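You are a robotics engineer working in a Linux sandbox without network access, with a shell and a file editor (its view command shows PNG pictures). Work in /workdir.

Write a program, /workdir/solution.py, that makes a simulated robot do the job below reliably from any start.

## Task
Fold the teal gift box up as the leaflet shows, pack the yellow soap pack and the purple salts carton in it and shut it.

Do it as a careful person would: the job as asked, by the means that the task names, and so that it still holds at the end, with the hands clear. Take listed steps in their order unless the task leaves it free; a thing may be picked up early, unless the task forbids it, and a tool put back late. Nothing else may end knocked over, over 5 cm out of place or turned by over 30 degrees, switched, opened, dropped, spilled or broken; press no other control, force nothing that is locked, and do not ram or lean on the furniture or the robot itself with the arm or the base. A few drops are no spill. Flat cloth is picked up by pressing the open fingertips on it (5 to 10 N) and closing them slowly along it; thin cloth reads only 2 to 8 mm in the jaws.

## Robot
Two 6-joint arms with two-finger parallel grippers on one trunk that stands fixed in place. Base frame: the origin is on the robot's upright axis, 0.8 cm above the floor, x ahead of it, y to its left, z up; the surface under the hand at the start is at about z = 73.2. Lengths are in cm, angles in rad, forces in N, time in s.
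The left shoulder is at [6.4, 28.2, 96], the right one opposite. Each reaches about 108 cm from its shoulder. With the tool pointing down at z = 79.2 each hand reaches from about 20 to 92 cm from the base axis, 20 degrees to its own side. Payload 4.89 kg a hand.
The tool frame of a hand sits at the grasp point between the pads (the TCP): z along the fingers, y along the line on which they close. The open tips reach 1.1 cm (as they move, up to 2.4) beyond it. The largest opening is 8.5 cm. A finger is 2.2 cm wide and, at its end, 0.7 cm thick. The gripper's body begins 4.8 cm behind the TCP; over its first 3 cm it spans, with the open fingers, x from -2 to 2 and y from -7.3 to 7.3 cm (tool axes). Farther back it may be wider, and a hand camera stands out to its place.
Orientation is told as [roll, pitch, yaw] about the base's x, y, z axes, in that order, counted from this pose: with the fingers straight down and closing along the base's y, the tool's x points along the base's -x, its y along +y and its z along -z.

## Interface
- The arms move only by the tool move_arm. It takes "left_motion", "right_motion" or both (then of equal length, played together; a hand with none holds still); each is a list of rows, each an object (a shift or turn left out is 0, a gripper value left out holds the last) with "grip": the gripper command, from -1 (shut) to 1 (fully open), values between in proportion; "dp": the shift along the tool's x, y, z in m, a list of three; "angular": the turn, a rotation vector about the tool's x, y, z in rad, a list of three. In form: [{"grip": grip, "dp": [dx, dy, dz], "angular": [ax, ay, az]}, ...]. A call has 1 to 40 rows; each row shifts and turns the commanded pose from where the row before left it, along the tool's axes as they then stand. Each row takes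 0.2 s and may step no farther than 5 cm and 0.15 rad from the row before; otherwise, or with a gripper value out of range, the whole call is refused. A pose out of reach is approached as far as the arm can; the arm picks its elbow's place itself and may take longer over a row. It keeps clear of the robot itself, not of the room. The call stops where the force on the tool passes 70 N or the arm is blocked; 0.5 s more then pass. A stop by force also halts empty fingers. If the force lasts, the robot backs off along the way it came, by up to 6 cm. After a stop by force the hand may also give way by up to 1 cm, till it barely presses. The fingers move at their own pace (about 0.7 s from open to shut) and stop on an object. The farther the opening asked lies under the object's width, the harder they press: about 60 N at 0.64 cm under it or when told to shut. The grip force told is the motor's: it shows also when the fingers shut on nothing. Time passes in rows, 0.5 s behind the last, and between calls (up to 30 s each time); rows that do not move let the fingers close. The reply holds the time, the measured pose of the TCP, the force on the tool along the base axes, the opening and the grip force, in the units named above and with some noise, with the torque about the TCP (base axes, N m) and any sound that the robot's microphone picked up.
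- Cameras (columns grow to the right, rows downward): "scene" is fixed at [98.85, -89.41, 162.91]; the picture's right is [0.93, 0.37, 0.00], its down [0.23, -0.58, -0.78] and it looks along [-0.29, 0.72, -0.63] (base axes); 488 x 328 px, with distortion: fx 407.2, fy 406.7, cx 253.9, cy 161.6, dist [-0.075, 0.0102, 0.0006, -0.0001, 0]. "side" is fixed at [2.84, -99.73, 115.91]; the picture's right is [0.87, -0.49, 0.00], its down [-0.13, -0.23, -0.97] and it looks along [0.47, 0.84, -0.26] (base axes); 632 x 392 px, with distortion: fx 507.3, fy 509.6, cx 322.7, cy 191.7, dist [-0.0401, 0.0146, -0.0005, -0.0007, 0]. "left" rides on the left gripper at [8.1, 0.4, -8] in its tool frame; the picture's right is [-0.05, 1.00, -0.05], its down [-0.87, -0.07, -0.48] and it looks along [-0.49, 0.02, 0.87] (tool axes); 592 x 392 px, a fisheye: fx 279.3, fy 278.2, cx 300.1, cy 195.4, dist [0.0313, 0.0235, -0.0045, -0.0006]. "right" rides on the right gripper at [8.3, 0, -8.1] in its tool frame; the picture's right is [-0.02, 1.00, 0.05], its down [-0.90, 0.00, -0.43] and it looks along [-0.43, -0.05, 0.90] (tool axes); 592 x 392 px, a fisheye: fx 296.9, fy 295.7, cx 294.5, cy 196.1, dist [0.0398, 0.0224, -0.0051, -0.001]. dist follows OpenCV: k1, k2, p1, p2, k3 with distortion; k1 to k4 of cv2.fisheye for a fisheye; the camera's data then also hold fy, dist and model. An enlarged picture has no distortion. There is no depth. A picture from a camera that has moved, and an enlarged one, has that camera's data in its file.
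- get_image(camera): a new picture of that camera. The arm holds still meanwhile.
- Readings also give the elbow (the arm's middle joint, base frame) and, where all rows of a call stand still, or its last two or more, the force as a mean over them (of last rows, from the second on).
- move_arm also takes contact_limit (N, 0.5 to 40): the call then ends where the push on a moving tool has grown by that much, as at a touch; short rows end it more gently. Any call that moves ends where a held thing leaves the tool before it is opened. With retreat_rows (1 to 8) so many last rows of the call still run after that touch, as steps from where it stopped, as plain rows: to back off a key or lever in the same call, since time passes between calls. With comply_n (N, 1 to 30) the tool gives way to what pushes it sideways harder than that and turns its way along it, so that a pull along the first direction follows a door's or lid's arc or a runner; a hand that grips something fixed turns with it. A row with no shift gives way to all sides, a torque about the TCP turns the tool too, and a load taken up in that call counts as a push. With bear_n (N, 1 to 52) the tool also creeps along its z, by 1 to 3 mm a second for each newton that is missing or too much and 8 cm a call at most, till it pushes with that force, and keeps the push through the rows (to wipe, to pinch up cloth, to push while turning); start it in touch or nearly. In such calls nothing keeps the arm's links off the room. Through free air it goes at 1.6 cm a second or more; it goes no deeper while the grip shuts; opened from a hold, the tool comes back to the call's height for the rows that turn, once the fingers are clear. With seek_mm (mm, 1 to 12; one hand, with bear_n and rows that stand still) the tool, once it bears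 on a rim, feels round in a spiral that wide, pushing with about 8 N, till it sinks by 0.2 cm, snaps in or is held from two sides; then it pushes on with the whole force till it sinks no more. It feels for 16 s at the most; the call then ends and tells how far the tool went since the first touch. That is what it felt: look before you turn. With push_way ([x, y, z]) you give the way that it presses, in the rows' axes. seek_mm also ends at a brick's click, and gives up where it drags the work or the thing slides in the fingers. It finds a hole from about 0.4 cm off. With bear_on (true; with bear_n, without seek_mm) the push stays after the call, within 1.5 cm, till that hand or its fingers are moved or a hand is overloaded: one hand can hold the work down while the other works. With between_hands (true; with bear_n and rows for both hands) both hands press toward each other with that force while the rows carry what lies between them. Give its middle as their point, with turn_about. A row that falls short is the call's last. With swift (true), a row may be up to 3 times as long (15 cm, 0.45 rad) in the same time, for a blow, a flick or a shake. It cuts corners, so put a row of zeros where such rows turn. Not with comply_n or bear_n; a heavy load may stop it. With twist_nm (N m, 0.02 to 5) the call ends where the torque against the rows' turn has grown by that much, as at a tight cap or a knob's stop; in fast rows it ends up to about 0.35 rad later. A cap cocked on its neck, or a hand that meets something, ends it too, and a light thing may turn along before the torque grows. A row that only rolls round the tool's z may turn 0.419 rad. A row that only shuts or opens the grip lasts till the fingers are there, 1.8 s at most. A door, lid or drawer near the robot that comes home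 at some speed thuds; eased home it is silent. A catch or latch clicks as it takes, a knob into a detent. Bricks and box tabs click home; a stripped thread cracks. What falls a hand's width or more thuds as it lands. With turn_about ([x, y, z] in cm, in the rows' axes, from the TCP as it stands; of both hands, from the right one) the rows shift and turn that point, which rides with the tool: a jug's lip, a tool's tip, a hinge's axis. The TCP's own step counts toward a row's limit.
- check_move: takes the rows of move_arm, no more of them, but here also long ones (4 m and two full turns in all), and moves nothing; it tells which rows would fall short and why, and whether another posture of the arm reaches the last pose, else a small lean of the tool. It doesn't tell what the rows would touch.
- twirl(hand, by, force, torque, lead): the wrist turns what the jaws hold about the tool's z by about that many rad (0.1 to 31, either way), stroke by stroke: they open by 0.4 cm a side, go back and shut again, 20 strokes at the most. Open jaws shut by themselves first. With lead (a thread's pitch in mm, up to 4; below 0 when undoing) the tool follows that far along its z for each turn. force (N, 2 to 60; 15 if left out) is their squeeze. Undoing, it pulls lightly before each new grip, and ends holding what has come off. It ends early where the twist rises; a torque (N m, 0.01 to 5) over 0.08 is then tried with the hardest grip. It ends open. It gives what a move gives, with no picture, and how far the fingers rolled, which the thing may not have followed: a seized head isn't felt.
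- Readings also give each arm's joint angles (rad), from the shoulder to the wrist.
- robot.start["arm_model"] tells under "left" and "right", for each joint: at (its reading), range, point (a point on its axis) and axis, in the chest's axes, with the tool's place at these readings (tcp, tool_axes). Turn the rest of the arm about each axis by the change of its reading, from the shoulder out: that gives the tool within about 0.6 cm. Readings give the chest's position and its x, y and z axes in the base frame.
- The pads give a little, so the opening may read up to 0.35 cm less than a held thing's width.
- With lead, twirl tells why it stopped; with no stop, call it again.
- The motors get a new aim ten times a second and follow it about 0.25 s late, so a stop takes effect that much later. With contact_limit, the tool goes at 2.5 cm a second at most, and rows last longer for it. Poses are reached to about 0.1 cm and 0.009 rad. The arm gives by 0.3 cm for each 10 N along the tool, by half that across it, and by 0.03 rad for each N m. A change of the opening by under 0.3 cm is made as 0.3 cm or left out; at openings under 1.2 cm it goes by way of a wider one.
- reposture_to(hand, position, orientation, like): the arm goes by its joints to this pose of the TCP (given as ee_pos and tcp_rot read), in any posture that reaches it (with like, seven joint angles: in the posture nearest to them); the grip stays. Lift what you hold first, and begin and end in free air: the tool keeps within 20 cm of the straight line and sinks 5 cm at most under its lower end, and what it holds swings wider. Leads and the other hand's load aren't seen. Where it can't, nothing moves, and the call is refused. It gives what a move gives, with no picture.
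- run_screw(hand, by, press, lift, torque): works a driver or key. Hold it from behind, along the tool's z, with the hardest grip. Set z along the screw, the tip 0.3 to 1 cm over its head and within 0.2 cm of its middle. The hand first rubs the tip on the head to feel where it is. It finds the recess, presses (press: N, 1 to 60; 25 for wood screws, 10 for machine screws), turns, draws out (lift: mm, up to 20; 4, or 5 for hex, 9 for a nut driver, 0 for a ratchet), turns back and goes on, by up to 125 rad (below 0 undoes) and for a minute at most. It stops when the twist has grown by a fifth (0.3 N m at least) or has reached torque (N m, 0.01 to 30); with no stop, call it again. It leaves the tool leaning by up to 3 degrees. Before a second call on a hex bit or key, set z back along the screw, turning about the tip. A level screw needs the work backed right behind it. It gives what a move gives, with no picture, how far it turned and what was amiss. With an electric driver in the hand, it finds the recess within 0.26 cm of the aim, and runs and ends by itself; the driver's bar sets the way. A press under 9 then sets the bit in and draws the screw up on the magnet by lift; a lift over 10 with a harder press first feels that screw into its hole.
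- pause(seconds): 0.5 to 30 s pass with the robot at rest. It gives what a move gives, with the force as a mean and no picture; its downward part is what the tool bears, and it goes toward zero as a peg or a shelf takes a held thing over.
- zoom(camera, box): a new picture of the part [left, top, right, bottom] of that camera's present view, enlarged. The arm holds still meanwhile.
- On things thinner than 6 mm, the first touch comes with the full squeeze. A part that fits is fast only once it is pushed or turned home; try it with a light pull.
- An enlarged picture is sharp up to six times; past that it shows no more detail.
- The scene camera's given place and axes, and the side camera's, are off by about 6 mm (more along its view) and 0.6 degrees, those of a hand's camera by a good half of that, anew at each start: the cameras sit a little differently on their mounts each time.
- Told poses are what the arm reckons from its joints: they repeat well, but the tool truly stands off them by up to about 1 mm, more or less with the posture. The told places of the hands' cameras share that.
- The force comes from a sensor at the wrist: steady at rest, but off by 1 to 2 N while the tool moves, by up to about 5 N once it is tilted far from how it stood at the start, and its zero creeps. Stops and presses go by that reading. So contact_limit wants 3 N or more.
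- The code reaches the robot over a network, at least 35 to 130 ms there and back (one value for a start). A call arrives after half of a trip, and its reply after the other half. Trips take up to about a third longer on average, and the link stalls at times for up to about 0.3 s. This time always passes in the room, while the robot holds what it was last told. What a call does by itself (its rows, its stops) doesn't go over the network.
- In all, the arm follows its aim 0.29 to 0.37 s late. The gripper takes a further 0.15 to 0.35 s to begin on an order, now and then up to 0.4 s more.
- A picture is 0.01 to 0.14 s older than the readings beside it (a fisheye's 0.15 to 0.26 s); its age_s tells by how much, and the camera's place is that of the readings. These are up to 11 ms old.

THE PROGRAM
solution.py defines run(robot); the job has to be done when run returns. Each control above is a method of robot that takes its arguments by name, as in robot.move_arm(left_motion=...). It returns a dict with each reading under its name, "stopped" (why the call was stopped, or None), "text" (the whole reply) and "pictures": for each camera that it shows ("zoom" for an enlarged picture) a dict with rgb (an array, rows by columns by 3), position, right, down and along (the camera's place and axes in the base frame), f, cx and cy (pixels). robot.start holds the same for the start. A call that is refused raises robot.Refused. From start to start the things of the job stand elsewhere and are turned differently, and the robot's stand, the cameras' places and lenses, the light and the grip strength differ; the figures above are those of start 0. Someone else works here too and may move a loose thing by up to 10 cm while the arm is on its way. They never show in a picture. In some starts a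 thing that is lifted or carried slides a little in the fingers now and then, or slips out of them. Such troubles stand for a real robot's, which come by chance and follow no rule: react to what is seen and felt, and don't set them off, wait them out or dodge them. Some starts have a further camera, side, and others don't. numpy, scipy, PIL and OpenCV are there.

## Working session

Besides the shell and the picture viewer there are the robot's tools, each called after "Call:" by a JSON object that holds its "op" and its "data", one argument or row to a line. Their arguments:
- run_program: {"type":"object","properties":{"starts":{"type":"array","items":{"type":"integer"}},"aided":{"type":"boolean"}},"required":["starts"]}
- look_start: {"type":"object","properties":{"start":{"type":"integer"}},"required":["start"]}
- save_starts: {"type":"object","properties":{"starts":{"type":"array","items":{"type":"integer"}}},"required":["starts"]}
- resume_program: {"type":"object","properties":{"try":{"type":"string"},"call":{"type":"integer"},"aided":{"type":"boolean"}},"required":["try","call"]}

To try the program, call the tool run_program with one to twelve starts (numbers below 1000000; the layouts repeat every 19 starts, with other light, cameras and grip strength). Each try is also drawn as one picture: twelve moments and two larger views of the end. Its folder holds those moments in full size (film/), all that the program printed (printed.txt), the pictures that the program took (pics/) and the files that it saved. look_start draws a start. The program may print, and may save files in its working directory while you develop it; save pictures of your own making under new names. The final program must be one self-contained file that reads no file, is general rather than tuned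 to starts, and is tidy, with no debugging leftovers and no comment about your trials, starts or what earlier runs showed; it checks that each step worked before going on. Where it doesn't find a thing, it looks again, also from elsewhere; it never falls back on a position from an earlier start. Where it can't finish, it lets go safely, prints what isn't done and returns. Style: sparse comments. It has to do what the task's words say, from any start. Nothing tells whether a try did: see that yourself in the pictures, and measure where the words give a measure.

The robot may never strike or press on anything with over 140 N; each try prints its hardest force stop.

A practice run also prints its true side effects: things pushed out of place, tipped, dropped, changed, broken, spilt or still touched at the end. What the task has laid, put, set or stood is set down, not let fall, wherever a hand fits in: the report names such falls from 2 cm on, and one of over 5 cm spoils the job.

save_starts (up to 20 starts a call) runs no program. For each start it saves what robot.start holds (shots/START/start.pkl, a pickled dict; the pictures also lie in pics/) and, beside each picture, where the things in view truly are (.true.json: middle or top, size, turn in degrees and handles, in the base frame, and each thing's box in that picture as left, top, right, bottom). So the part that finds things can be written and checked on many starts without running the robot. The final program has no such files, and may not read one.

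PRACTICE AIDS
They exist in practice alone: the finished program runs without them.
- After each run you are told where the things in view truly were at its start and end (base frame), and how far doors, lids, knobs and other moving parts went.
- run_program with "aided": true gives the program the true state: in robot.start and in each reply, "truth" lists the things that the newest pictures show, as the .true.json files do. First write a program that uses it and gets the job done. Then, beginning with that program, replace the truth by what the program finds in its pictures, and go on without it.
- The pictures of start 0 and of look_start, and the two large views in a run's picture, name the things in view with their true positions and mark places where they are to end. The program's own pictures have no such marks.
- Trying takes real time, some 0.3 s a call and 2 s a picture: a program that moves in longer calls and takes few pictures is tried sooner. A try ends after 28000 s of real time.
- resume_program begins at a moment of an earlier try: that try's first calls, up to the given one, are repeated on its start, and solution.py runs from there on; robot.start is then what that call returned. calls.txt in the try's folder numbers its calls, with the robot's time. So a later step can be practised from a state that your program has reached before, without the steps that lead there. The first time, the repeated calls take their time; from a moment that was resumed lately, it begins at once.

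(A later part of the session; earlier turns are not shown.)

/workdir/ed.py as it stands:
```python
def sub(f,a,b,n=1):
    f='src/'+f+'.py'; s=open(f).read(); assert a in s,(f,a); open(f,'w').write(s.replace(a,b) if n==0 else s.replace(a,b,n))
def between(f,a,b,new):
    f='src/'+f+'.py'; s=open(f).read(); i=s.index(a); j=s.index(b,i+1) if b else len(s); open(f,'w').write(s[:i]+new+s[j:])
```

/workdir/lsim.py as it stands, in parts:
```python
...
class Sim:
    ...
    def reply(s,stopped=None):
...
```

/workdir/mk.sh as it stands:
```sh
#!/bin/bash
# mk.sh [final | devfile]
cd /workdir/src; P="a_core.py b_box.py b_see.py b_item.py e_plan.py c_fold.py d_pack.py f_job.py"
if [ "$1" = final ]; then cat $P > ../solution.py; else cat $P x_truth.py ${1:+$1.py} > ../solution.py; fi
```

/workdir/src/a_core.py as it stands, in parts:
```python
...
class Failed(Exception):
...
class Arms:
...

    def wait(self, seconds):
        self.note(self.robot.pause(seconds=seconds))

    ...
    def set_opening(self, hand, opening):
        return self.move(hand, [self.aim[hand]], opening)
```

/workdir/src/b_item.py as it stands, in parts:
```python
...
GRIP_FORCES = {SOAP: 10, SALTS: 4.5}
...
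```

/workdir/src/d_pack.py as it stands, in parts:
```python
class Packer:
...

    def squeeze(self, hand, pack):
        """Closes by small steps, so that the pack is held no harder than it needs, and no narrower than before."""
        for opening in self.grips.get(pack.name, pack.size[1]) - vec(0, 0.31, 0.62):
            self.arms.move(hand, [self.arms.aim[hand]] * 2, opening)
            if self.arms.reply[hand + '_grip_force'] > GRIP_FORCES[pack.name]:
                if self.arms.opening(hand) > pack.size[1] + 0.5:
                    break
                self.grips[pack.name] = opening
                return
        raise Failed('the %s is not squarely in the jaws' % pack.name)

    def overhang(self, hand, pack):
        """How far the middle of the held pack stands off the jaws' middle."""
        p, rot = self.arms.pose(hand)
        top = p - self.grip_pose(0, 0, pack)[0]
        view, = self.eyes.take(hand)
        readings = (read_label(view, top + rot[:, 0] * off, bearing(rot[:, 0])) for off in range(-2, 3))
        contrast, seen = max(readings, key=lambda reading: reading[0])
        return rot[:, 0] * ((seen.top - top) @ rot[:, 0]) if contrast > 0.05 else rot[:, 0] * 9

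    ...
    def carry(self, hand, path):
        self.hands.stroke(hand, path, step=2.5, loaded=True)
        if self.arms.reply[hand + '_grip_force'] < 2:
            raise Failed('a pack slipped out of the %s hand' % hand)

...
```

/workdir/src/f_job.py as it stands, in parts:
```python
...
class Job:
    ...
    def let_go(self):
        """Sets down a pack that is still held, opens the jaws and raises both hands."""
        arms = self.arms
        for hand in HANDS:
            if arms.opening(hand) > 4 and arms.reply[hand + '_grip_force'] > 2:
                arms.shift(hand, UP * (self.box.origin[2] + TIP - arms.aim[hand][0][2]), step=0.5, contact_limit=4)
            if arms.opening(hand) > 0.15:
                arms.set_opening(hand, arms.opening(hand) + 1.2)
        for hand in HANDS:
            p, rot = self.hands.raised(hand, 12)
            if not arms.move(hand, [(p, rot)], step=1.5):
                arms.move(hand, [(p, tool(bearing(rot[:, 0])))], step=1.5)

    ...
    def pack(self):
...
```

```bash
cd /workdir && for d in runs/055*; do echo $d; grep try $d/log.txt | cut -c1-230; done
```

```text
runs/055_start17
try 0 4.97:5.04/0.0 4.95:4.95/1.4 4.93:5.01/0.8 4.91:4.95/3.0 | 4.95/3.3 4.95/2.5 W3.2 [-0.1  0.1  0. ] 0
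try 1 4.97:5.01/1.3 4.95:5.01/0.8 4.93:5.01/0.1 4.91:4.95/2.5 4.89:5.01/1.0 4.87:4.95/3.2 | 4.95/3.0 4.95/2.8 W3.3 [0. 0. 0.] 0
try 2 4.97:4.95/1.7 4.95:5.01/0.5 4.93:5.01/0.2 4.91:4.95/2.7 | 4.95/2.4 4.95/2.5 W2.8 [0.  0.1 0. ] 0
try 3 4.97:4.95/0.7 4.95:5.01/0.7 4.93:5.01/0.0 4.91:4.95/2.7 | 4.95/2.2 4.95/2.3 W3.1 [0. 0. 0.] 0
try 4 4.97:4.95/1.5 4.95:5.01/0.5 4.93:5.01/0.4 4.91:4.95/2.7 | 4.95/2.0 4.95/2.2 W2.9 [ 0.   0.  -0.1] 0
try 5 4.97:4.95/0.7 4.95:5.01/0.1 4.93:5.01/0.3 4.91:4.95/2.4 4.89:4.95/1.3 4.87:4.95/3.6 | 4.95/3.1 4.95/3.4 W3.0 [-0.1 -0.1 -0.1] 0
try 6 4.97:4.95/1.7 | 4.95/1.7 4.95/1.1 W2.9 [-0.1  0.   0. ] 0
try 7 4.97:5.01/0.7 4.95:5.01/0.3 4.93:5.01/0.3 4.91:4.95/2.2 | 4.95/2.3 4.95/2.3 W2.8 [0. 0. 0.] 0
try 8 4.97:4.95/0.6 4.95:5.01/0.4 4.93:5.01/0.4 4.91:4.95/2.6 | 4.95/2.4 4.95/2.0 W3.0 [ 0.  -0.1  0. ] 0
try 9 4.97:5.01/1.3 4.95:5.01/0.7 4.93:5.01/0.4 4.91:4.95/2.8 | 4.95/2.0 4.95/1.8 W3.0 [0. 0. 0.] 0
runs/055_start18
try 0 4.97:5.04/0.1 4.95:4.97/2.2 4.93:4.99/1.0 4.91:4.99/0.6 4.89:4.97/3.8 | 4.97/3.5 4.97/3.0 W2.1 [0. 0. 0.] 0
try 1 4.97:4.97/1.7 4.95:4.99/0.7 4.93:4.99/1.3 4.91:4.97/3.6 | 4.97/3.5 4.97/3.5 W1.4 [0. 0. 0.] 0
try 2 4.97:4.97/2.3 4.95:4.99/0.9 4.93:4.99/0.7 4.91:4.97/3.7 | 4.97/3.3 4.97/3.7 W2.3 [ 0.  -0.1  0. ] 0
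try 3 4.97:4.97/1.8 4.95:4.99/0.6 4.93:4.99/0.2 4.91:4.97/3.4 | 4.97/3.0 4.97/2.9 W2.7 [ 0.  -0.1  0. ] 0
try 4 4.97:4.97/1.6 4.95:4.99/0.7 4.93:4.99/0.3 4.91:4.97/3.3 | 4.97/3.7 4.97/3.2 W2.7 [0. 0. 0.] 0
try 5 4.97:4.97/1.5 4.95:4.99/0.3 4.93:4.99/0.8 4.91:4.97/3.4 | 4.97/3.4 4.97/3.2 W3.0 [0. 0. 0.] 0
try 6 4.97:4.97/1.6 | 4.97/1.4 4.97/1.6 W1.6 [0. 0. 0.] 0
try 7 4.97:4.99/0.6 4.95:4.99/0.4 4.93:4.99/0.2 4.91:4.97/3.4 | 4.97/2.8 4.97/3.8 W1.3 [0. 0. 0.] 0
try 8 4.97:4.97/1.3 4.95:4.99/1.1 4.93:4.99/0.1 4.91:4.97/3.6 | 4.97/2.8 4.97/3.5 W2.8 [0. 0. 0.] 0
try 9 4.97:4.97/2.1 | 4.97/1.5 4.97/1.3 W2.1 [ 0.   0.  -0.1] 0
runs/055_start19
try 0 4.97:5.03/0.1 4.95:4.96/3.4 | 4.96/3.5 4.96/3.2 W2.4 [ 0.   0.  -0.1] 0
try 1 4.97:5.00/2.5 4.95:5.00/0.1 4.93:4.96/5.0 | 4.96/4.8 4.96/5.2 W2.0 [ 0.   0.  -0.1] 0
try 2 4.97:5.00/1.6 4.95:5.00/0.4 4.93:5.00/0.6 4.91:4.96/5.7 | 4.96/4.9 4.96/4.7 W2.0 [ 0.   0.  -0.1] 0
try 3 4.97:5.00/2.3 4.95:5.00/0.8 4.93:5.00/0.5 4.91:4.96/5.3 | 4.96/5.2 4.96/5.0 W2.4 [-0.1  0.  -0.1] 0
try 4 4.97:5.00/1.4 4.95:5.00/0.6 4.93:5.00/0.2 4.91:4.96/5.1 | 4.96/5.4 4.96/4.8 W2.5 [ 0.   0.  -0.1] 0
try 5 4.97:5.00/2.0 4.95:5.00/1.0 4.93:5.00/0.5 4.91:4.96/5.1 | 4.96/5.7 4.96/5.5 W2.0 [-0.1  0.  -0.1] 0
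try 6 4.97:5.00/2.5 | 5.00/2.7 5.00/2.0 W2.4 [ 0.   0.  -0.1] 0
try 7 4.97:5.00/1.7 | 4.96/0.4 4.96/0.1 W-0.1 [ 0.   0.  -1.5] 0
try 8 4.97:5.00/0.8 4.95:5.00/0.5 4.93:4.96/5.2 | 4.96/5.3 4.96/4.7 W2.1 [ 0.   0.  -0.1] 0
try 9 4.97:5.00/1.8 | 5.00/1.8 5.00/2.0 W2.2 [ 0.   0.  -0.1] 0
runs/055_start3
try 0 4.97:5.04/0.1 4.95:5.00/1.1 4.93:5.00/0.1 4.91:4.96/2.1 4.89:4.96/2.6 | 4.96/2.6 4.96/2.8 W1.3 [0. 0. 0.] 0
try 1 4.97:5.00/0.7 4.95:5.00/0.3 4.93:5.00/0.0 4.91:4.96/2.3 4.89:4.96/3.0 | 4.96/3.2 4.96/3.1 W1.5 [ 0.   0.1 -0.1] 0
try 2 4.97:5.00/0.9 4.95:5.00/0.2 4.93:5.00/0.0 4.91:4.96/1.3 4.89:4.96/2.6 | 4.96/2.8 4.96/2.9 W1.3 [0. 0. 0.] 0
try 3 4.97:5.00/0.7 4.95:5.00/0.8 4.93:5.00/0.2 4.91:4.96/1.9 4.89:4.96/2.6 | 4.96/2.5 4.96/2.9 W1.8 [0. 0. 0.] 0
try 4 4.97:5.00/1.2 4.95:5.00/0.2 4.93:5.00/0.0 4.91:4.96/2.3 4.89:4.96/2.9 | 4.96/2.7 4.96/2.8 W0.5 [ 0.1 -0.1  0. ] 0
try 5 4.97:5.00/0.8 4.95:5.00/0.0 4.93:5.00/0.1 4.91:4.96/1.5 4.89:4.96/2.4 4.87:4.96/2.8 | 4.96/3.0 4.96/2.8 W1.5 [0.  0.1 0. ] 0
try 6 4.97:5.00/0.6 4.95:5.00/1.0 4.93:5.00/0.0 4.91:4.96/1.5 4.89:4.96/2.8 | 4.96/2.7 4.96/2.9 W2.1 [0.1 0.  0. ] 0
try 7 4.97:5.00/0.6 4.95:5.00/0.2 4.93:5.00/0.0 4.91:4.96/2.2 | 4.96/1.9 4.96/1.7 W1.3 [ 0.   0.  -0.1] 0
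try 8 4.97:5.00/0.7 4.95:5.00/0.1 4.93:5.00/0.1 4.91:4.96/1.6 | 4.96/2.1 4.96/1.8 W1.1 [0. 0. 0.] 0
try 9 4.97:5.00/1.0 4.95:5.00/0.4 4.93:5.00/0.0 4.91:4.96/2.5 | 4.96/2.2 4.96/2.0 W1.1 [0. 0. 0.] 0
runs/055_start71
try 0 4.97:5.03/0.0 4.95:4.95/1.9 4.93:4.95/1.1 4.91:4.99/0.7 4.89:4.95/3.5 | 4.95/4.1 4.95/3.3 W1.1 [ 0.   0.  -0.1] 0
try 1 4.97:5.03/0.0 4.95:4.95/1.9 4.93:4.95/1.2 4.91:4.99/0.2 4.89:4.95/4.1 | 4.95/4.1 4.95/3.7 W1.4 [ 0.   0.  -0.1] 0
try 2 4.97:5.03/0.1 4.95:4.95/2.5 4.93:4.95/0.7 4.91:4.99/0.6 4.89:4.95/3.7 | 4.95/3.1 4.95/3.6 W1.6 [ 0.   0.  -0.1] 0
try 3 4.97:5.03/0.1 4.95:4.95/2.6 | 4.95/1.6 4.95/1.7 W1.6 [ 0.1  0.  -0.1] 0
try 4 4.97:4.95/1.2 4.95:4.99/1.3 4.93:4.99/0.6 4.91:4.95/3.6 | 4.95/3.2 4.95/3.5 W2.5 [ 0.   0.  -0.1] 0
try 5 4.97:5.03/0.1 4.95:4.95/1.8 4.93:4.95/1.2 4.91:4.99/0.8 4.89:4.95/3.4 | 4.95/4.1 4.95/3.2 W1.6 [ 0.   0.  -0.1] 0
try 6 4.97:5.03/0.1 4.95:4.95/2.2 | 4.95/1.8 4.95/2.1 W2.1 [ 0.   0.  -0.2] 0
try 7 4.97:4.95/0.9 4.95:4.99/1.2 4.93:4.99/0.4 4.91:4.95/3.8 | 4.95/3.8 4.95/3.7 W1.5 [ 0.1  0.  -0.1] 0
try 8 4.97:5.03/0.1 4.95:4.95/1.4 4.93:4.95/1.2 4.91:4.99/1.3 4.89:4.95/4.6 | 4.95/3.6 4.95/3.6 W2.0 [ 0.   0.  -0.1] 0
try 9 4.97:5.03/0.2 4.95:4.95/1.9 | 4.95/1.9 4.95/2.1 W1.2 [ 0.   0.1 -0.1] 0
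```

```bash
cd /workdir && cat src/b_item.py && cat ed.py
```

```text
SOAP, SALTS = 'soap pack', 'salts carton'
SIZES = {SOAP: vec(8.5, 5.4), SALTS: vec(10, 5)}
GRIP_FORCES = {SOAP: 10, SALTS: 4.5}
PACK_HEIGHT = 1.9
LABEL_SHARE = vec(0.8, 0.61)
SQUARE = np.array([(1, 1), (-1, 1), (-1, -1), (1, -1)], float)
SIDES = np.array([(s, t) if across else (t, s) for across in (0, 1) for s in (1, -1) for t in np.linspace(-0.75, 0.75, 13)])


def spread(points, place, yaw):
    """Points given along and across the heading `yaw`, as points of the base frame around `place`."""
    return place + points @ np.array([heading(yaw), heading(yaw + 90)])


class Pack:
    def __init__(self, name, top, yaw, size):
        self.name, self.top, self.yaw, self.size = name, top, yaw, size

    def outline(self, margin=0.0):
        return spread(SQUARE * (self.size / 2 + margin), self.top, self.yaw)


def read_label(view, top, yaw):
    """Fits a white label in a coloured border near this pose. Returns how clear it is, and the pack."""
    def ring(values, share, gap):
        points = SIDES * share * SIZES[name] * values[3] / 2 + np.trunc(SIDES) * gap
        return view.project(spread(points, vec(*values[:2], top[2]), values[2]))

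    def colours(pixels):
        return np.array([lookup(channel, pixels) for channel in channels])

    def steps(values, gap):
        edges = zip((LABEL_SHARE, 1), channels[:0:-1] if name == SOAP else channels[1:])
        return np.array([lookup(c, ring(values, share, -gap)) - lookup(c, ring(values, share, gap)) for share, c in edges])

    def misfit(values, gap):
        both = np.tanh(2 * steps(values, gap))
        return 9 * max(0, abs(values[3] - 1) - 0.12) - both.min(0).mean() - both.mean()

    channels, values, name = np.log(view.rgb.transpose(2, 0, 1)).copy(), vec(*top[:2], yaw, 1), SALTS
    red, green, blue = colours(np.vstack([ring(values, share, 0) for share in (0.7, 0.8, 0.9, 1)]))
    if np.mean((blue - green > 0.12) & (red - green > -0.2)) < 0.2:
        name = SOAP
    nearby = itertools.product(*[np.linspace(-1.2, 1.2, 7)] * 2, (-5, 5), [0])
    values = min((values + offset for offset in nearby), key=lambda guess: misfit(guess, 0.5))
    for gap in (0.5, 0.2):
        simplex = np.vstack([values, values + gap * np.diag([1, 1, 12, -0.1])])
        values = minimize(misfit, values, (gap,), 'Nelder-Mead', options={'initial_simplex': simplex, 'xatol': 0.01}).x
    red, green, blue = np.median(colours(ring(values, LABEL_SHARE, 0.5)) - colours(ring(values, LABEL_SHARE, -0.4)), 1)
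    fits = name == SALTS or (blue - green < -0.08 and -0.4 < green < 0.05 and abs(red - green - 0.06) < 0.14)
    sides = np.median(steps(values, 0.45).reshape(2, 4, -1), 2).clip(None, 0.6)
    return fits * np.sort(sides, None)[:3].mean(), Pack(name, vec(*values[:2], top[2]), values[2], SIZES[name] * values[3])


def find_packs(views, z):
    """The packs whose tops lie near the height z, each as the nearest camera that shows it well sees it."""
    def kernel(half, yaw):
        return filled((27, 27), [spread(SQUARE * half, 0, yaw)[:, 1::-1] / CELL + 13])

    found, yaws = {}, range(0, 180, 15)
    for view in views:
        chart = lookup(np.log(view.rgb.min(2)), view.project(GRID + UP * z)).astype(np.float32)
        chart = cv2.morphologyEx(chart, cv2.MORPH_CLOSE, disc(2))
        scores = np.array([cv2.erode(chart, kernel((2.2, 0.4), yaw))
                           - cv2.dilate(chart, kernel((5.2, 2.9), yaw) - kernel((4.6, 2.3), yaw)) for yaw in yaws])
        best = cv2.GaussianBlur(scores.max(0), (0, 0), 0.7) * (np.linalg.norm(GRID, axis=-1) < 102)
        for _ in range(4):
            row, column = np.unravel_index(best.argmax(), best.shape)
            if best[row, column] < 0.03:
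                break
            cv2.circle(best, (int(column), int(row)), 7, 0, -1)
            contrast, pack = read_label(view, GRID[row, column] + UP * z, yaws[scores[:, row, column].argmax()])
            merit = contrast / np.linalg.norm(view.eye - pack.top)
            if contrast > 0.1 and merit > found.get(pack.name, (0,))[0]:
                found[pack.name] = merit, pack
    return {name: pack for name, (_, pack) in found.items()}


def bare_table(box, packs, views):
    """A map of where the table's top shows or only the job's own things lie on it."""
    own = filled(GRID.shape, [cells(face) for face in box.faces(box.origin + UP * 50)])
    around = cv2.dilate(own, disc(16)) > cv2.dilate(own, disc(4))
    bare = cv2.dilate(own, disc(1)) | filled(GRID.shape, [cells(pack.outline(1.5)) for pack in packs])
    for view in views:
        pixels = view.project(GRID + UP * box.origin[2]).astype(np.float32)
        colour = np.log(cv2.GaussianBlur(cv2.remap(view.rgb, pixels, None, cv2.INTER_LINEAR), (0, 0), 1) + 1)
        sample = around & (lookup(view.vote, pixels) < -0.9)
        if sample.sum() > 200:
            red, green, blue = (colour - np.median(colour[sample], 0)).transpose(2, 0, 1)
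            alike = (np.abs(red - green) < 0.06) & (np.abs(green - blue) < 0.12) & (np.abs(green + 0.08) < 0.4)
            bare |= cv2.morphologyEx(alike.astype(np.uint8), cv2.MORPH_OPEN, disc(1))
    bare = cv2.morphologyEx(cv2.morphologyEx(bare, cv2.MORPH_CLOSE, disc(3)), cv2.MORPH_OPEN, disc(10))
    regions = cv2.connectedComponents(bare)[1]
    bare = regions == np.bincount(regions[own > 0]).argmax()
    _, regions, stats, _ = cv2.connectedComponentsWithStats((~bare).astype(np.uint8))
    return bare | (stats[regions, cv2.CC_STAT_AREA] < 24)
def sub(f,a,b,n=1):
    f='src/'+f+'.py'; s=open(f).read(); assert a in s,(f,a); open(f,'w').write(s.replace(a,b) if n==0 else s.replace(a,b,n))
def between(f,a,b,new):
    f='src/'+f+'.py'; s=open(f).read(); i=s.index(a); j=s.index(b,i+1) if b else len(s); open(f,'w').write(s[:i]+new+s[j:])
```

```bash
cd /workdir && python3 - <<'E'
from ed import *
between('d_pack','    def squeeze(self','    def overhang','''    def squeeze(self, hand, pack):
        """Closes a hair farther each time, by way of a wider opening, till the pack is held just firmly enough."""
        arms, opening = self.arms, self.grips.get(pack.name, pack.size[1] + 0.2)
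        while opening > pack.size[1] - 0.6:
            arms.set_opening(hand, opening + 0.35)
            arms.set_opening(hand, opening)
            missing = GRIP_FORCES[pack.name] - arms.grip_force(hand)
            if missing < 0:
                if arms.opening(hand) > pack.size[1] + 0.5:
                    break
                self.grips[pack.name] = opening + 0.06
                return
            opening -= 0.01 + missing / 120
        raise Failed('the %s is not squarely in the jaws' % pack.name)

''')
sub('d_pack',"""        if self.arms.reply[hand + '_grip_force'] < 2:
""","""        if not self.arms.loaded(hand):
""")
sub('b_item','SALTS: 4.5','SALTS: 2.5')
sub('a_core','''    def wait(self, seconds):''','''    def grip_force(self, hand):
        return self.reply[hand + '_grip_force']

    def loaded(self, hand):
        """Whether the jaws hold a pack. A light grip takes several readings to tell."""
        forces = [self.grip_force(hand)]
        while 0.4 < forces[0] < 1.8 and len(forces) < 5:
            self.wait(0.5)
            forces.append(self.grip_force(hand))
        return self.opening(hand) > 4 and np.mean(forces) > 1

    def wait(self, seconds):''')
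sub('f_job',"if arms.opening(hand) > 4 and arms.reply[hand + '_grip_force'] > 2:","if arms.loaded(hand):")
E
./mk.sh && sed -n 110,290p src/c_fold.py
```

```text
        start = max(14, now - 15)
        first = self.bend_pose(hinge, out, length, start)
        clear = first[0] + self.box.axes @ way * 0.9
        above = vec(*clear[:2], max(clear[2], self.arms.aim[hand][0][2]))
        angles = np.linspace(start, to, int((to - start) / 9) + 2)
        arc = [self.bend_pose(hinge, out, length, a) for a in angles]
        self.stroke(hand, [(above, first[1], 2), (clear, first[1], 1.5)] + arc, 0)
        self.arms.wait(dwell)
        self.stroke(hand, [self.bend_pose(hinge, out, length, a) for a in np.linspace(to, 0.45 * to, 6)], step=2)

    def side_grip(self, camera):
        a = self.box.angles['side', -1]
        return self.at(vec(-HALF_U - 3.5 * cos(a), 2.5, 2.2), tool(camera))

    def drag(self, hand, camera, route):
        """Slides the blank along `route` by its standing side."""
        self.stroke(hand, [self.side_grip(camera)], step=1.5)
        self.arms.set_opening(hand, 0)
        path = []
        for middle, yaw in route:
            self.box.place(middle, yaw)
            path.append(self.side_grip(camera))
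        self.stroke(hand, path, step=2.5, loaded=True)
        self.arms.set_opening(hand, 3)

    def ear_pose(self, su, sv, a, z=1.2, gap=0.0):
        along = vec(-su * sin(a), sv * cos(a), 0)
        outside = vec(su * cos(a), sv * sin(a), 0)
        point = vec(su * HALF_U, sv * EAR_V, z) + along * 4.2 + outside * (CARD / 2 + gap)
        return self.at(point, tool(bearing(outside), 8), LEADING)

    def ear_start(self, su, sv):
        return self.at(vec(su * (HALF_U + 5), sv * (EAR_V - 0.7), 1.2), tool(90 - 90 * su, 8), LEADING)

    def bend_ear(self, hand, su, sv, to):
        arc = [self.ear_pose(su, sv, a) for a in np.linspace(0, to, int(to / 8.3) + 2)]
        self.stroke(hand, [self.ear_start(su, sv) + (2.5,), self.ear_pose(su, sv, 0, gap=3)] + arc, step=1.5)
        self.arms.wait(5)
        self.stroke(hand, [self.ear_pose(su, sv, a) for a in np.linspace(to, 72, 8)], step=2)

    @staticmethod
    def inner_wall_point(wall, roll, reach):
        """On the outside of the inner wall, `reach` from its crease, with the front wall at `wall`."""
        def way(a):
            return vec(0, -cos(a), sin(a))
        strip = roll / 3
        return (vec(0, -HALF_V, CARD / 2) + way(wall) * WALL + way(wall + strip) * TOP_STRIP
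                + way(wall + roll) * reach + way(wall + roll - 90) * CARD / 2)

    def raise_front(self, hand):
        """From under its lip, stands the front wall up and creases the inner wall over."""
        def face(wall, roll, reach, lean=25):
            return self.at(self.inner_wall_point(wall, roll, reach), tool(270, lean), LEADING)

        path = [self.at(self.inner_wall_point(wall, roll, INNER), tool(270, lean), LEADING - UP * lap)
                for wall, roll, lean, lap in ((0, 16, 0, 1.35), (5, 25, 8, 1.8), (13, 36, 20, 2.3), (26, 40, 28, 2.7))]
        p, rot = path[0]
        clear = p - self.box.axes[:, 1] * 0.9
        path = [(vec(*clear[:2], self.arms.aim[hand][0][2]), rot, 2), (clear, rot, 1.5)] + path
        path += [face(*at) for at in ((40, 38, 2.3), (56, 35, 2.3), (72, 33, 2.5), (88, 30, 3), (90, 32, 3.7), (89, 52, 3.6),
                                      (88, 72, 3.5, 14), (87, 92, 3.3, 5))]
        self.stroke(hand, path, 0)
        self.arms.wait(3)
        self.stroke(hand, [self.at(vec(0, v, z), tool(270, 10), LEADING) for v, z in ((-5, 9), (-8, 10.5), (-13, 11))], step=2)

    def jaw_pose(self, v, z, lean, opening):
        """Jaws across the front wall, placed by the outer pad's lowest corner and leant clear of the other hand."""
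        outer = vec(PAD_HALF, -opening / 2, tip_reach(opening))
        return self.at(vec(-4.4, v, z), turn((1, 0, 0), lean) @ tool(180, 24), outer)

    def roll_in(self, hand):
        """Takes the front wall between the jaws and folds the inner wall down over the ears.

        The inner pad only ever slides toward the crease. That keeps the tabs high, so that they clear the floor.
        """
        path = [self.jaw_pose(v, z, 40, 5.5) for v, z in ((-21, 3.2), (-15.5, 3.8), (-12, 3.8), (FACE, 3.5))]
        self.travel({hand: path[0]}, {hand: 5.5})
        self.stroke(hand, path, step=1.4)
        stages = np.array([(3.5, 40, 5.5), (3.6, 26, 4.55), (3.6, 10, 3.6), (3.3, 0, 2.6), (3.3, 0, 1.4)])
        stages = np.vstack([np.linspace(a, b, 4)[1:] for a, b in zip(stages, stages[1:])])
        path = [self.jaw_pose(FACE, *stage) for stage in stages]
        self.stroke(hand, [self.arms.aim[hand]] + path + path[-1:], stages[:, 2], step=2)

    def seat_tabs(self, pinch):
        """One hand pinches the front wall together, the other presses on its top till the tabs click into the floor."""
        def pinching(z):
            return self.jaw_pose(FACE - 0.1, z, 0, 0.9)

        self.stroke(self.front, [pinching(3.3)] * 3, pinch)
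        self.stroke(self.front, [pinching(2.1)], step=0.2)
        p, rot = self.at(vec(5, -HALF_V + 0.45, WALL + 0.6), tool(90, 14, 0))
        self.travel({self.back: (p, rot)}, height=9)
        idle = self.push(self.back)[2]
        self.stroke(self.back, [(p + UP * 0.5, rot), (p - UP * 1.3, rot, 0.3)])
        for z in np.linspace(1.9, 1.4, 6):
            if self.arms.clicked or idle - self.push(self.back)[2] > 54:
                break
            self.arms.play({self.back: [self.arms.shifted(self.back, -UP * 0.45)], self.front: [pinching(z)]}, step=0.25)
        self.arms.set_opening(self.front, 3)
        if self.arms.clicked:
            self.arms.shift(self.back, -UP * np.clip((34 - idle + self.push(self.back)[2]) / 19, 0, 1.2), step=0.25)
        self.stroke(self.back, [self.raised(self.back, 9), self.rest_pose(self.back) + (4,)], step=2)
        self.arms.set_opening(self.front, 7.5)
        self.stroke(self.front, [self.raised(self.front, 9)], step=2)

    @staticmethod
    def lid_point(wall, lid, reach, outside=CARD / 2):
        def way(a):
            return vec(0, cos(a), sin(a))
        return vec(0, HALF_V, CARD / 2) + way(wall) * WALL + way(wall + lid) * reach + way(wall + lid - 90) * outside

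    def wing_pose(self, wall):
        """Jaws on the near wing, with the lid and the back wall raised as one."""
        swing, hinge = turn((1, 0, 0), wall), vec(0, HALF_V, CARD / 2)
        point = vec(-LID_HALF + 2.2 * sin(7), WALL + 8, 2.2)
        return self.at(hinge + swing @ point, swing @ turn((0, 1, 0), 7) @ tool(90, 28))

    def lift_lid(self, hand):
        """Lifts the lid by a wing till the back crease keeps it off the table."""
        grasp = self.wing_pose(0)
        self.travel({hand: grasp}, {hand: 3.5})
        self.stroke(hand, [grasp], step=2)
        self.arms.set_opening(hand, 0)
        self.stroke(hand, [self.wing_pose(wall) for wall in (3, 10, 18, 26, 34, 42, 50, 58, 62)], step=2.5)
        self.arms.wait(4)
        self.stroke(hand, [self.wing_pose(wall) for wall in (54, 46, 38, 30)], step=2.5)
        self.arms.set_opening(hand, 3.0)
        self.stroke(hand, [self.arms.shifted(hand, -self.arms.aim[hand][1][:, 2] * 6)], step=2)

    def lid_pose(self, wall, lid, lean, reach, lap=0.0):
        return self.at(self.lid_point(wall, lid, reach + lap), tool(90, lean), LEADING - UP * lap)

    def swing_lid(self, hand):
        """Gets under the lid, stands the back wall up, then slides down near the lid's crease and bends that."""
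        far = LID - 2.5
        first = self.lid_pose(12, 0, 35, far, 2.5)
        clear = (first[0] + self.box.axes[:, 1] * 6, first[1])
        self.travel({hand: clear}, height=19)
        path = [clear + (2.5,), first] + [self.lid_pose(wall, lid, 35, far, 2.5) for wall, lid in ((20, 0), (32, 3), (45, 8))]
        path += [self.lid_pose(wall, lid, 35, far) for wall, lid in ((55, 12), (66, 13), (77, 14), (86, 13))]
        self.stroke(hand, path + [self.lid_pose(87, 8, 30, PRESS_AT)], step=1.8)
        self.stroke(hand, [self.lid_pose(90, lid, 32 - lid / 3, PRESS_AT) for lid in (12, 22, 32, 42, 50)])

    def swing_creased_lid(self, hand):
        """Stands the back wall up under a lid that has sprung open, by a push just above the lid's crease."""
        path = [self.lid_pose(wall, 52, 25, 0.9) for wall in (30, 45, 55, 65, 75, 85, 93)]
        clear = (path[0][0] + self.box.axes[:, 1] * 3, path[0][1])
        self.travel({hand: clear}, height=19)
        self.stroke(hand, [clear + (2.5,)] + path + [self.lid_pose(90, 55, 14, PRESS_AT)], step=0.5)

    def guide_pose(self, lid, flap, lap, lean):
        """The finger's narrow side against the flap, ending `lap` below the flap's tip."""
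        a = 90 + lid + flap
        point = self.lid_point(90, lid, LID, 0) + vec(0, cos(a), sin(a)) * (FLAP + min(lap, 0)) + vec(0, sin(a), -cos(a)) * CARD / 2
        return self.at(point, tool(270, lean), LEADING - UP * max(lap, 0))

    def tuck(self, dwell):
        """One finger lowers the lid while the other steers the flap in behind the inner wall.

        Till the lid is well down its spring would drive the box off, so the holding finger only rolls out of the
        flap's way. It then pushes the flap by the tip, and lets it slide no sooner than it hangs straight down.
        """
        def front(v, z, lean):
            return self.at(vec(0, v, z), tool(270, lean), LEADING)

        def back(lid):
            return self.lid_pose(90, lid, max(0, 0.45 * (84 - lid)), PRESS_AT)

        keys = ((68, 66.5, 50, 1.3, 3), (63, 62, 90, 1.3, 3), (65, 63, 116, 1.3, 3), (73, 64, 115, 1, 4),
                (78, 70, 112, -0.6, 15), (84, 76, 108, -1.7, 15))
        p, rot = self.arms.pose(self.front)
        self.stroke(self.front, [(p, rot), self.at(self.box.to_box(p + rot @ SOLE), tool(270, 48), SOLE)])
        self.stroke(self.back, [back(58), back(68)])
        self.stroke(self.front, [front(-11.5, 6.6, 35), front(-11.5, 7.7, 3), self.guide_pose(*keys[0][1:]) + (0.7,)], step=2)
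        stages = np.vstack([np.linspace(a, b, 9)[1:] for a, b in zip(keys, keys[1:])])
        self.arms.play({self.back: [back(lid) for lid in stages[:, 0]], self.front: [self.guide_pose(*at) for at in stages[:, 1:]]})
        self.stroke(self.front, [front(-7.5, 6.4, 15) + (0.4,), front(-12, 8, 20)], step=2)
        self.stroke(self.back, [back(100)], step=0.15)
        self.arms.wait(dwell)
        self.arms.shift(self.back, UP * 1.5, step=0.15)
```

```bash
cd /workdir && cat src/b_see.py src/e_plan.py
```

```text
LID_STATES = ((0, 0, 50), (25, 0, 50), (50, 5, 50), (45, 25, 50), (55, 55, 20), (55, 55, 60), (75, 60, 60), (80, 80, 90), (90, 90, 90))
CELL = 0.5
GRID = np.stack(np.meshgrid(np.arange(10, 125, CELL), np.arange(-80, 80, CELL), [0.0], indexing='ij'), -1)[:, :, 0]


def cells(points):
    """Base-frame points as (column, row) of the table map."""
    return (points[..., 1::-1] - GRID[0, 0, 1::-1]) / CELL


def disc(radius):
    return cv2.getStructuringElement(cv2.MORPH_ELLIPSE, (2 * radius + 1, 2 * radius + 1))


def filled(shape, polygons):
    mask = np.zeros(shape[:2], np.uint8)
    for polygon in polygons:
        cv2.fillPoly(mask, [np.round(polygon * 16).astype(np.int32)], 1, shift=4)
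    return mask


def depth_in(mask):
    return cv2.distanceTransform(mask.astype(np.uint8), cv2.DIST_L2, 5)


def lookup(image, pixels):
    return ndimage.map_coordinates(image, [pixels[..., 1], pixels[..., 0]], order=1, output=float)


class View:
    """A picture with its camera. `mount` is how that camera is shifted and turned on its bracket."""

    def __init__(self, picture, mount):
        self.picture, self.mount = picture, mount
        self.told_axes = np.array([picture['right'], picture['down'], picture['along']], float)
        self.rgb = cv2.GaussianBlur(np.asarray(picture['rgb'], np.float32), (0, 0), 0.7) + 4
        red, green, blue = self.rgb.transpose(2, 0, 1)
        self.tealness = np.clip((np.minimum(green, 1.15 * blue) - red) / np.maximum(green, blue), -0.1, 0.6)
        teal = (self.tealness > 0.24) & (green > 22) & (blue < 1.3 * green + 6)
        wood = (red - blue > 0.09 * red) & (red > 45)
        neutral = cv2.morphologyEx((~teal & ~wood).astype(np.uint8), cv2.MORPH_OPEN, disc(3))
        neutral[[0, -1]] = neutral[:, [0, -1]] = 1
        self.known = (cv2.dilate(neutral, disc(2)) == 0).astype(np.float32)
        self.vote = np.where(teal, 1, -1) * self.known
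        self.outside = cv2.GaussianBlur(np.maximum(depth_in(self.vote < 0) - 0.5, 0)
                                        - np.maximum(depth_in(self.vote > 0) - 0.5, 0), (0, 0), 0.8)

    @property
    def eye(self):
        return self.picture['position'] + self.mount[:3] @ self.told_axes

    def project(self, points):
        picture = self.picture
        x, y, z = np.moveaxis((points - self.eye) @ (turn(self.mount[3:], 1) @ self.told_axes).T, -1, 0)
        k = picture.get('dist', [0] * 5)
        if picture.get('model') == 'fisheye':
            r = np.hypot(x, y) + 1e-9
            t = np.minimum(np.arctan2(r, z), 1.6)
            scale = t * np.polyval([*k[3::-1], 1], t * t) / r
            x, y = x * scale, y * scale
        else:
            z = np.maximum(z, np.hypot(x, y) / 1.5)
            x, y = x / z, y / z
            r2 = x * x + y * y
            scale = np.polyval([k[4], k[1], k[0], 1], r2)
            x, y = (x * scale + 2 * k[2] * x * y + k[3] * (r2 + 2 * x * x),
                    y * scale + k[2] * (r2 + 2 * y * y) + 2 * k[3] * x * y)
        return np.stack([picture['f'] * x + picture['cx'], picture.get('fy', picture['f']) * y + picture['cy']], -1)

    def rim_of(self, faces):
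        """Which points of these outlines lie on the rim of their common silhouette, and in plain view."""
        pixels = [self.project(face) for face in faces]
        inside = depth_in(cv2.morphologyEx(filled(np.multiply(self.rgb.shape, 2), [2 * p for p in pixels]), cv2.MORPH_CLOSE, disc(5)))
        pixels = np.vstack(pixels)
        return (lookup(inside, 2 * pixels) < 2.2) & (lookup(self.known, pixels) > 0.9)


def search_box(box, views):
    """Puts the box where its footprint matches the teal in the pictures best."""
    votes = np.array([lookup(view.vote, view.project(GRID + UP * (box.origin[2] + CARD))) for view in views])
    votes = (votes.sum(0) / np.maximum(np.abs(votes).sum(0), 1)).astype(np.float32)
    best, half = (-np.inf,), 76
    padded = np.pad(votes, half)
    for box.yaw in range(0, 360, 4):
        faces = box.faces(box.origin + UP * 50)
        footprint = filled((2 * half + 1,) * 2, [(face - box.origin)[:, 1::-1] / CELL + half for face in faces])
        pattern = 2.0 * footprint - cv2.dilate(footprint, disc(7))
        _, score, _, (column, row) = cv2.minMaxLoc(cv2.matchTemplate(padded, pattern.astype(np.float32), cv2.TM_CCORR))
        best = max(best, (score, box.yaw, row, column))
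    box.yaw, box.origin[:2] = best[1], GRID[best[2], best[3], :2]


def fit_box(box, views, creases=(), mounts=()):
    """Lays the box's silhouette on the teal in the pictures. Returns the share of the seen rim that agrees."""
    start = np.r_[box.origin[:2], box.yaw, 0, [box.angles[c] for c in creases], np.ravel(mounts)]
    prior = np.r_[start[:4 + len(creases)], np.zeros(6 * len(mounts))]
    doubt = np.r_[1.5, 1.5, 4, 0.6, [10] * len(creases), [0.3] * 6 * len(mounts)]

    def misses(values):
        box.origin[:2], box.yaw, blur = values[:2], values[2], values[3]
        box.angles.update(zip(creases, values[4:]))
        for mount, value in zip(mounts, values[4 + len(creases):].reshape(-1, 6)):
            mount[:] = value
        seen = [lookup(view.outside, view.project(np.vstack(box.faces(view.eye))[rim])) for view, rim in zip(views, rims)]
        return np.r_[np.concatenate(seen) - blur, (values - prior) / doubt]

    values = start
    for tolerance in (6, 2, 0.8):
        rims = [view.rim_of(box.faces(view.eye)) for view in views]
        values = least_squares(misses, values, bounds=(start - 3 * doubt, start + 3 * doubt), loss='cauchy', f_scale=tolerance,
                               x_scale=doubt, ftol=1e-4, max_nfev=30).x
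        gaps = misses(values)[:-len(values)]
    return (np.abs(gaps) < 1.8).sum() / max(len(gaps), 60)


def coverage(box, views):
    """The teal pixels inside the box's silhouette, less the other ones."""
    return sum((filled(view.rgb.shape, [view.project(face) for face in box.faces(view.eye)]) * view.vote).sum() for view in views)


def search_folds(box, views, creases, choices):
    """Sets these creases to the angles at which the box's silhouette covers the teal best."""
    def merit(angles):
        box.angles.update(zip(creases, angles))
        return coverage(box, views) - 2 * np.abs(angles - expected).max()

    expected = np.array([box.angles[crease] for crease in creases])
    box.angles.update(zip(creases, max([expected, *np.reshape(choices, (-1, len(creases)))], key=merit)))


def search_ear(box, views, ear):
    """An ear that is folded in shows by its brown top edge on the teal, one that stands out in the silhouette."""
    def line(angle):
        box.angles[ear] = angle
        rot, shift = box.folds()[ear]
        points = box.to_base(strips @ rot.T + shift)
        teal = np.array([lookup(view.tealness, view.project(points)) for view in views])
        flanks = np.maximum(teal[:, ::2] - teal[:, 1:2], 0)
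        return flanks.min(1).mean() + 0.3 * flanks.mean()

    _, su, sv = ear
    strips = np.array([[(su * 12.33, sv * v, CARD / 2 + off) for v in np.linspace(8.3, 11.3, 16)] for off in (-0.45, 0, 0.45)])
    contrast, box.angles[ear] = max((line(angle), angle) for angle in range(11, 103))
    if contrast < 0.12:
        box.angles[ear] = -40
        search_folds(box, views, [ear], range(-50, 11, 10))


def search_lid(box, views):
    """Finds how far the lid is shut, and where the box is if it has slid off. Returns how well that agrees."""
    def merit(guess):
        box.origin[:], state = guess
        box.angles.update(zip(creases, state))
        return coverage(box, views)

    creases = ['back', 'lid', 'flap']
    around = [box.to_base(vec(u, v, 0)) for u in range(-9, 10, 3) for v in range(-24, 10, 3)]
    for places in ([box.origin.copy()], around):
        merit(max(itertools.product(places, LID_STATES), key=merit))
        yaw, share = box.yaw, fit_box(box, views, creases[:2])
        if share > 0.7:
            break
        box.yaw = yaw
    return share


class Eyes:
    def __init__(self, arms):
        self.arms = arms
        self.mounts = {camera: np.zeros(6) for camera in HANDS + ('scene',)}
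        self.first = [View(arms.robot.start['pictures'][camera], mount) for camera, mount in self.mounts.items()]

    def take(self, *cameras):
        self.arms.settle()
        return [View(self.arms.robot.get_image(camera=camera)['pictures'][camera], self.mounts[camera]) for camera in cameras]


FINGER_ROOM = along_outline(np.array([(-15, -20), (-9, -31), (9, -31), (15, -20), (15, 20), (8, 32), (-8, 32), (-15, 20)]), 1.5)
HAND_ROOM = along_outline(np.array([(-25, -17), (-8, -38), (8, -38), (25, -17), (25, 21), (8, 44), (-8, 44), (-25, 21)]), 1.5)
BLANK = along_outline(cv2.convexHull(np.vstack([p[3] for p in PANELS.values()]).astype(np.float32))[:, 0] - vec(0, MIDDLE_V), 1.5)
ROBOT_FRONT = 21
WRIST_REACH = 90


class Table:
    """Chooses where on the table the box is folded, how it gets there and where the packs wait meanwhile."""

    def __init__(self, bare):
        unblocked = bare | ((np.cumsum(bare, 0) == 0) & (GRID[..., 0] > ROBOT_FRONT))
        self.support, self.room = (CELL * (depth_in(mask) - depth_in(~mask)) for mask in (bare, unblocked))

    @staticmethod
    def lack(chart, points, wanted):
        return max(0.0, wanted - lookup(chart, cells(points)).min())

    def work_place(self, yaw):
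        def cost(middle):
            stretch = np.linalg.norm(middle + vec(22, 0, 0) - heading(yaw + 90) * (MIDDLE_V + ARM_BASE[1]) - vec(ARM_BASE[0], 0, 0))
            return (3 * self.lack(self.support, spread(FINGER_ROOM, middle, yaw), 2)
                    + self.lack(self.room, spread(HAND_ROOM, middle, yaw), 3) + 10 * max(0, stretch - WRIST_REACH)
                    + 0.1 * abs(middle[0] - 58) + 0.03 * (middle[1] + 2 * cos(yaw)) ** 2)
        return min((vec(x, y, 0) for x in range(48, 70) for y in range(-10, 11)), key=cost)

    def route(self, box, goal, yaw):
        """Slides to a place with room to turn, turns there and slides on."""
        def by_way_of(via):
            stops = np.array([[*box.middle[:2], box.yaw], [*via, box.yaw], [*via, yaw], [*goal[:2], yaw]])
            legs = [np.linspace(a, b, int(np.linalg.norm((b - a) / (1.5, 1.5, 4))) + 2)[1:] for a, b in zip(stops, stops[1:])]
            return [(vec(x, y, 0), a) for x, y, a in np.vstack(legs)]

        def cost(route):
            outlines = [spread(BLANK, *pose) for pose in route]
            return sum(0.5 + self.lack(self.room, points, 3) ** 2 + 0.1 * self.lack(self.support, points, 0) for points in outlines)
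        return min((by_way_of(goal[:2] + (x, y)) for x in range(-10, 15, 2) for y in range(-12, 13, 3)), key=cost)

    @staticmethod
    def swept(route):
        """How far each place of the map is from where the blank and the fingers will be."""
        shapes = [spread(BLANK, *pose) for pose in route] + [spread(FINGER_ROOM, *route[-1])]
        shapes.append(spread(SQUARE * (17, 3) - (0, MIDDLE_V), *route[0]))
        return CELL * depth_in(filled(GRID.shape, [cells(shape) for shape in shapes]) == 0)

    def waiting_place(self, pack, other, swept):
        def distance(point):
            return np.linalg.norm((GRID - point)[..., :2], axis=-1)

        room = np.minimum(self.room, distance(other.top) - 6)
        lack = np.maximum.reduce([7 - swept, 7 - self.support, 9.5 - room, 36 - GRID[..., 0], distance(0) - 85]).clip(0)
        cost = 20 * lack + distance(pack.top)
        return GRID[min(zip(*np.unravel_index(np.argsort(cost, None)[:1500:5], cost.shape)),
                        key=lambda cell: cost[cell] + 20 * self.lack(room, np.linspace(pack.top, GRID[cell], 20), 7))]
```

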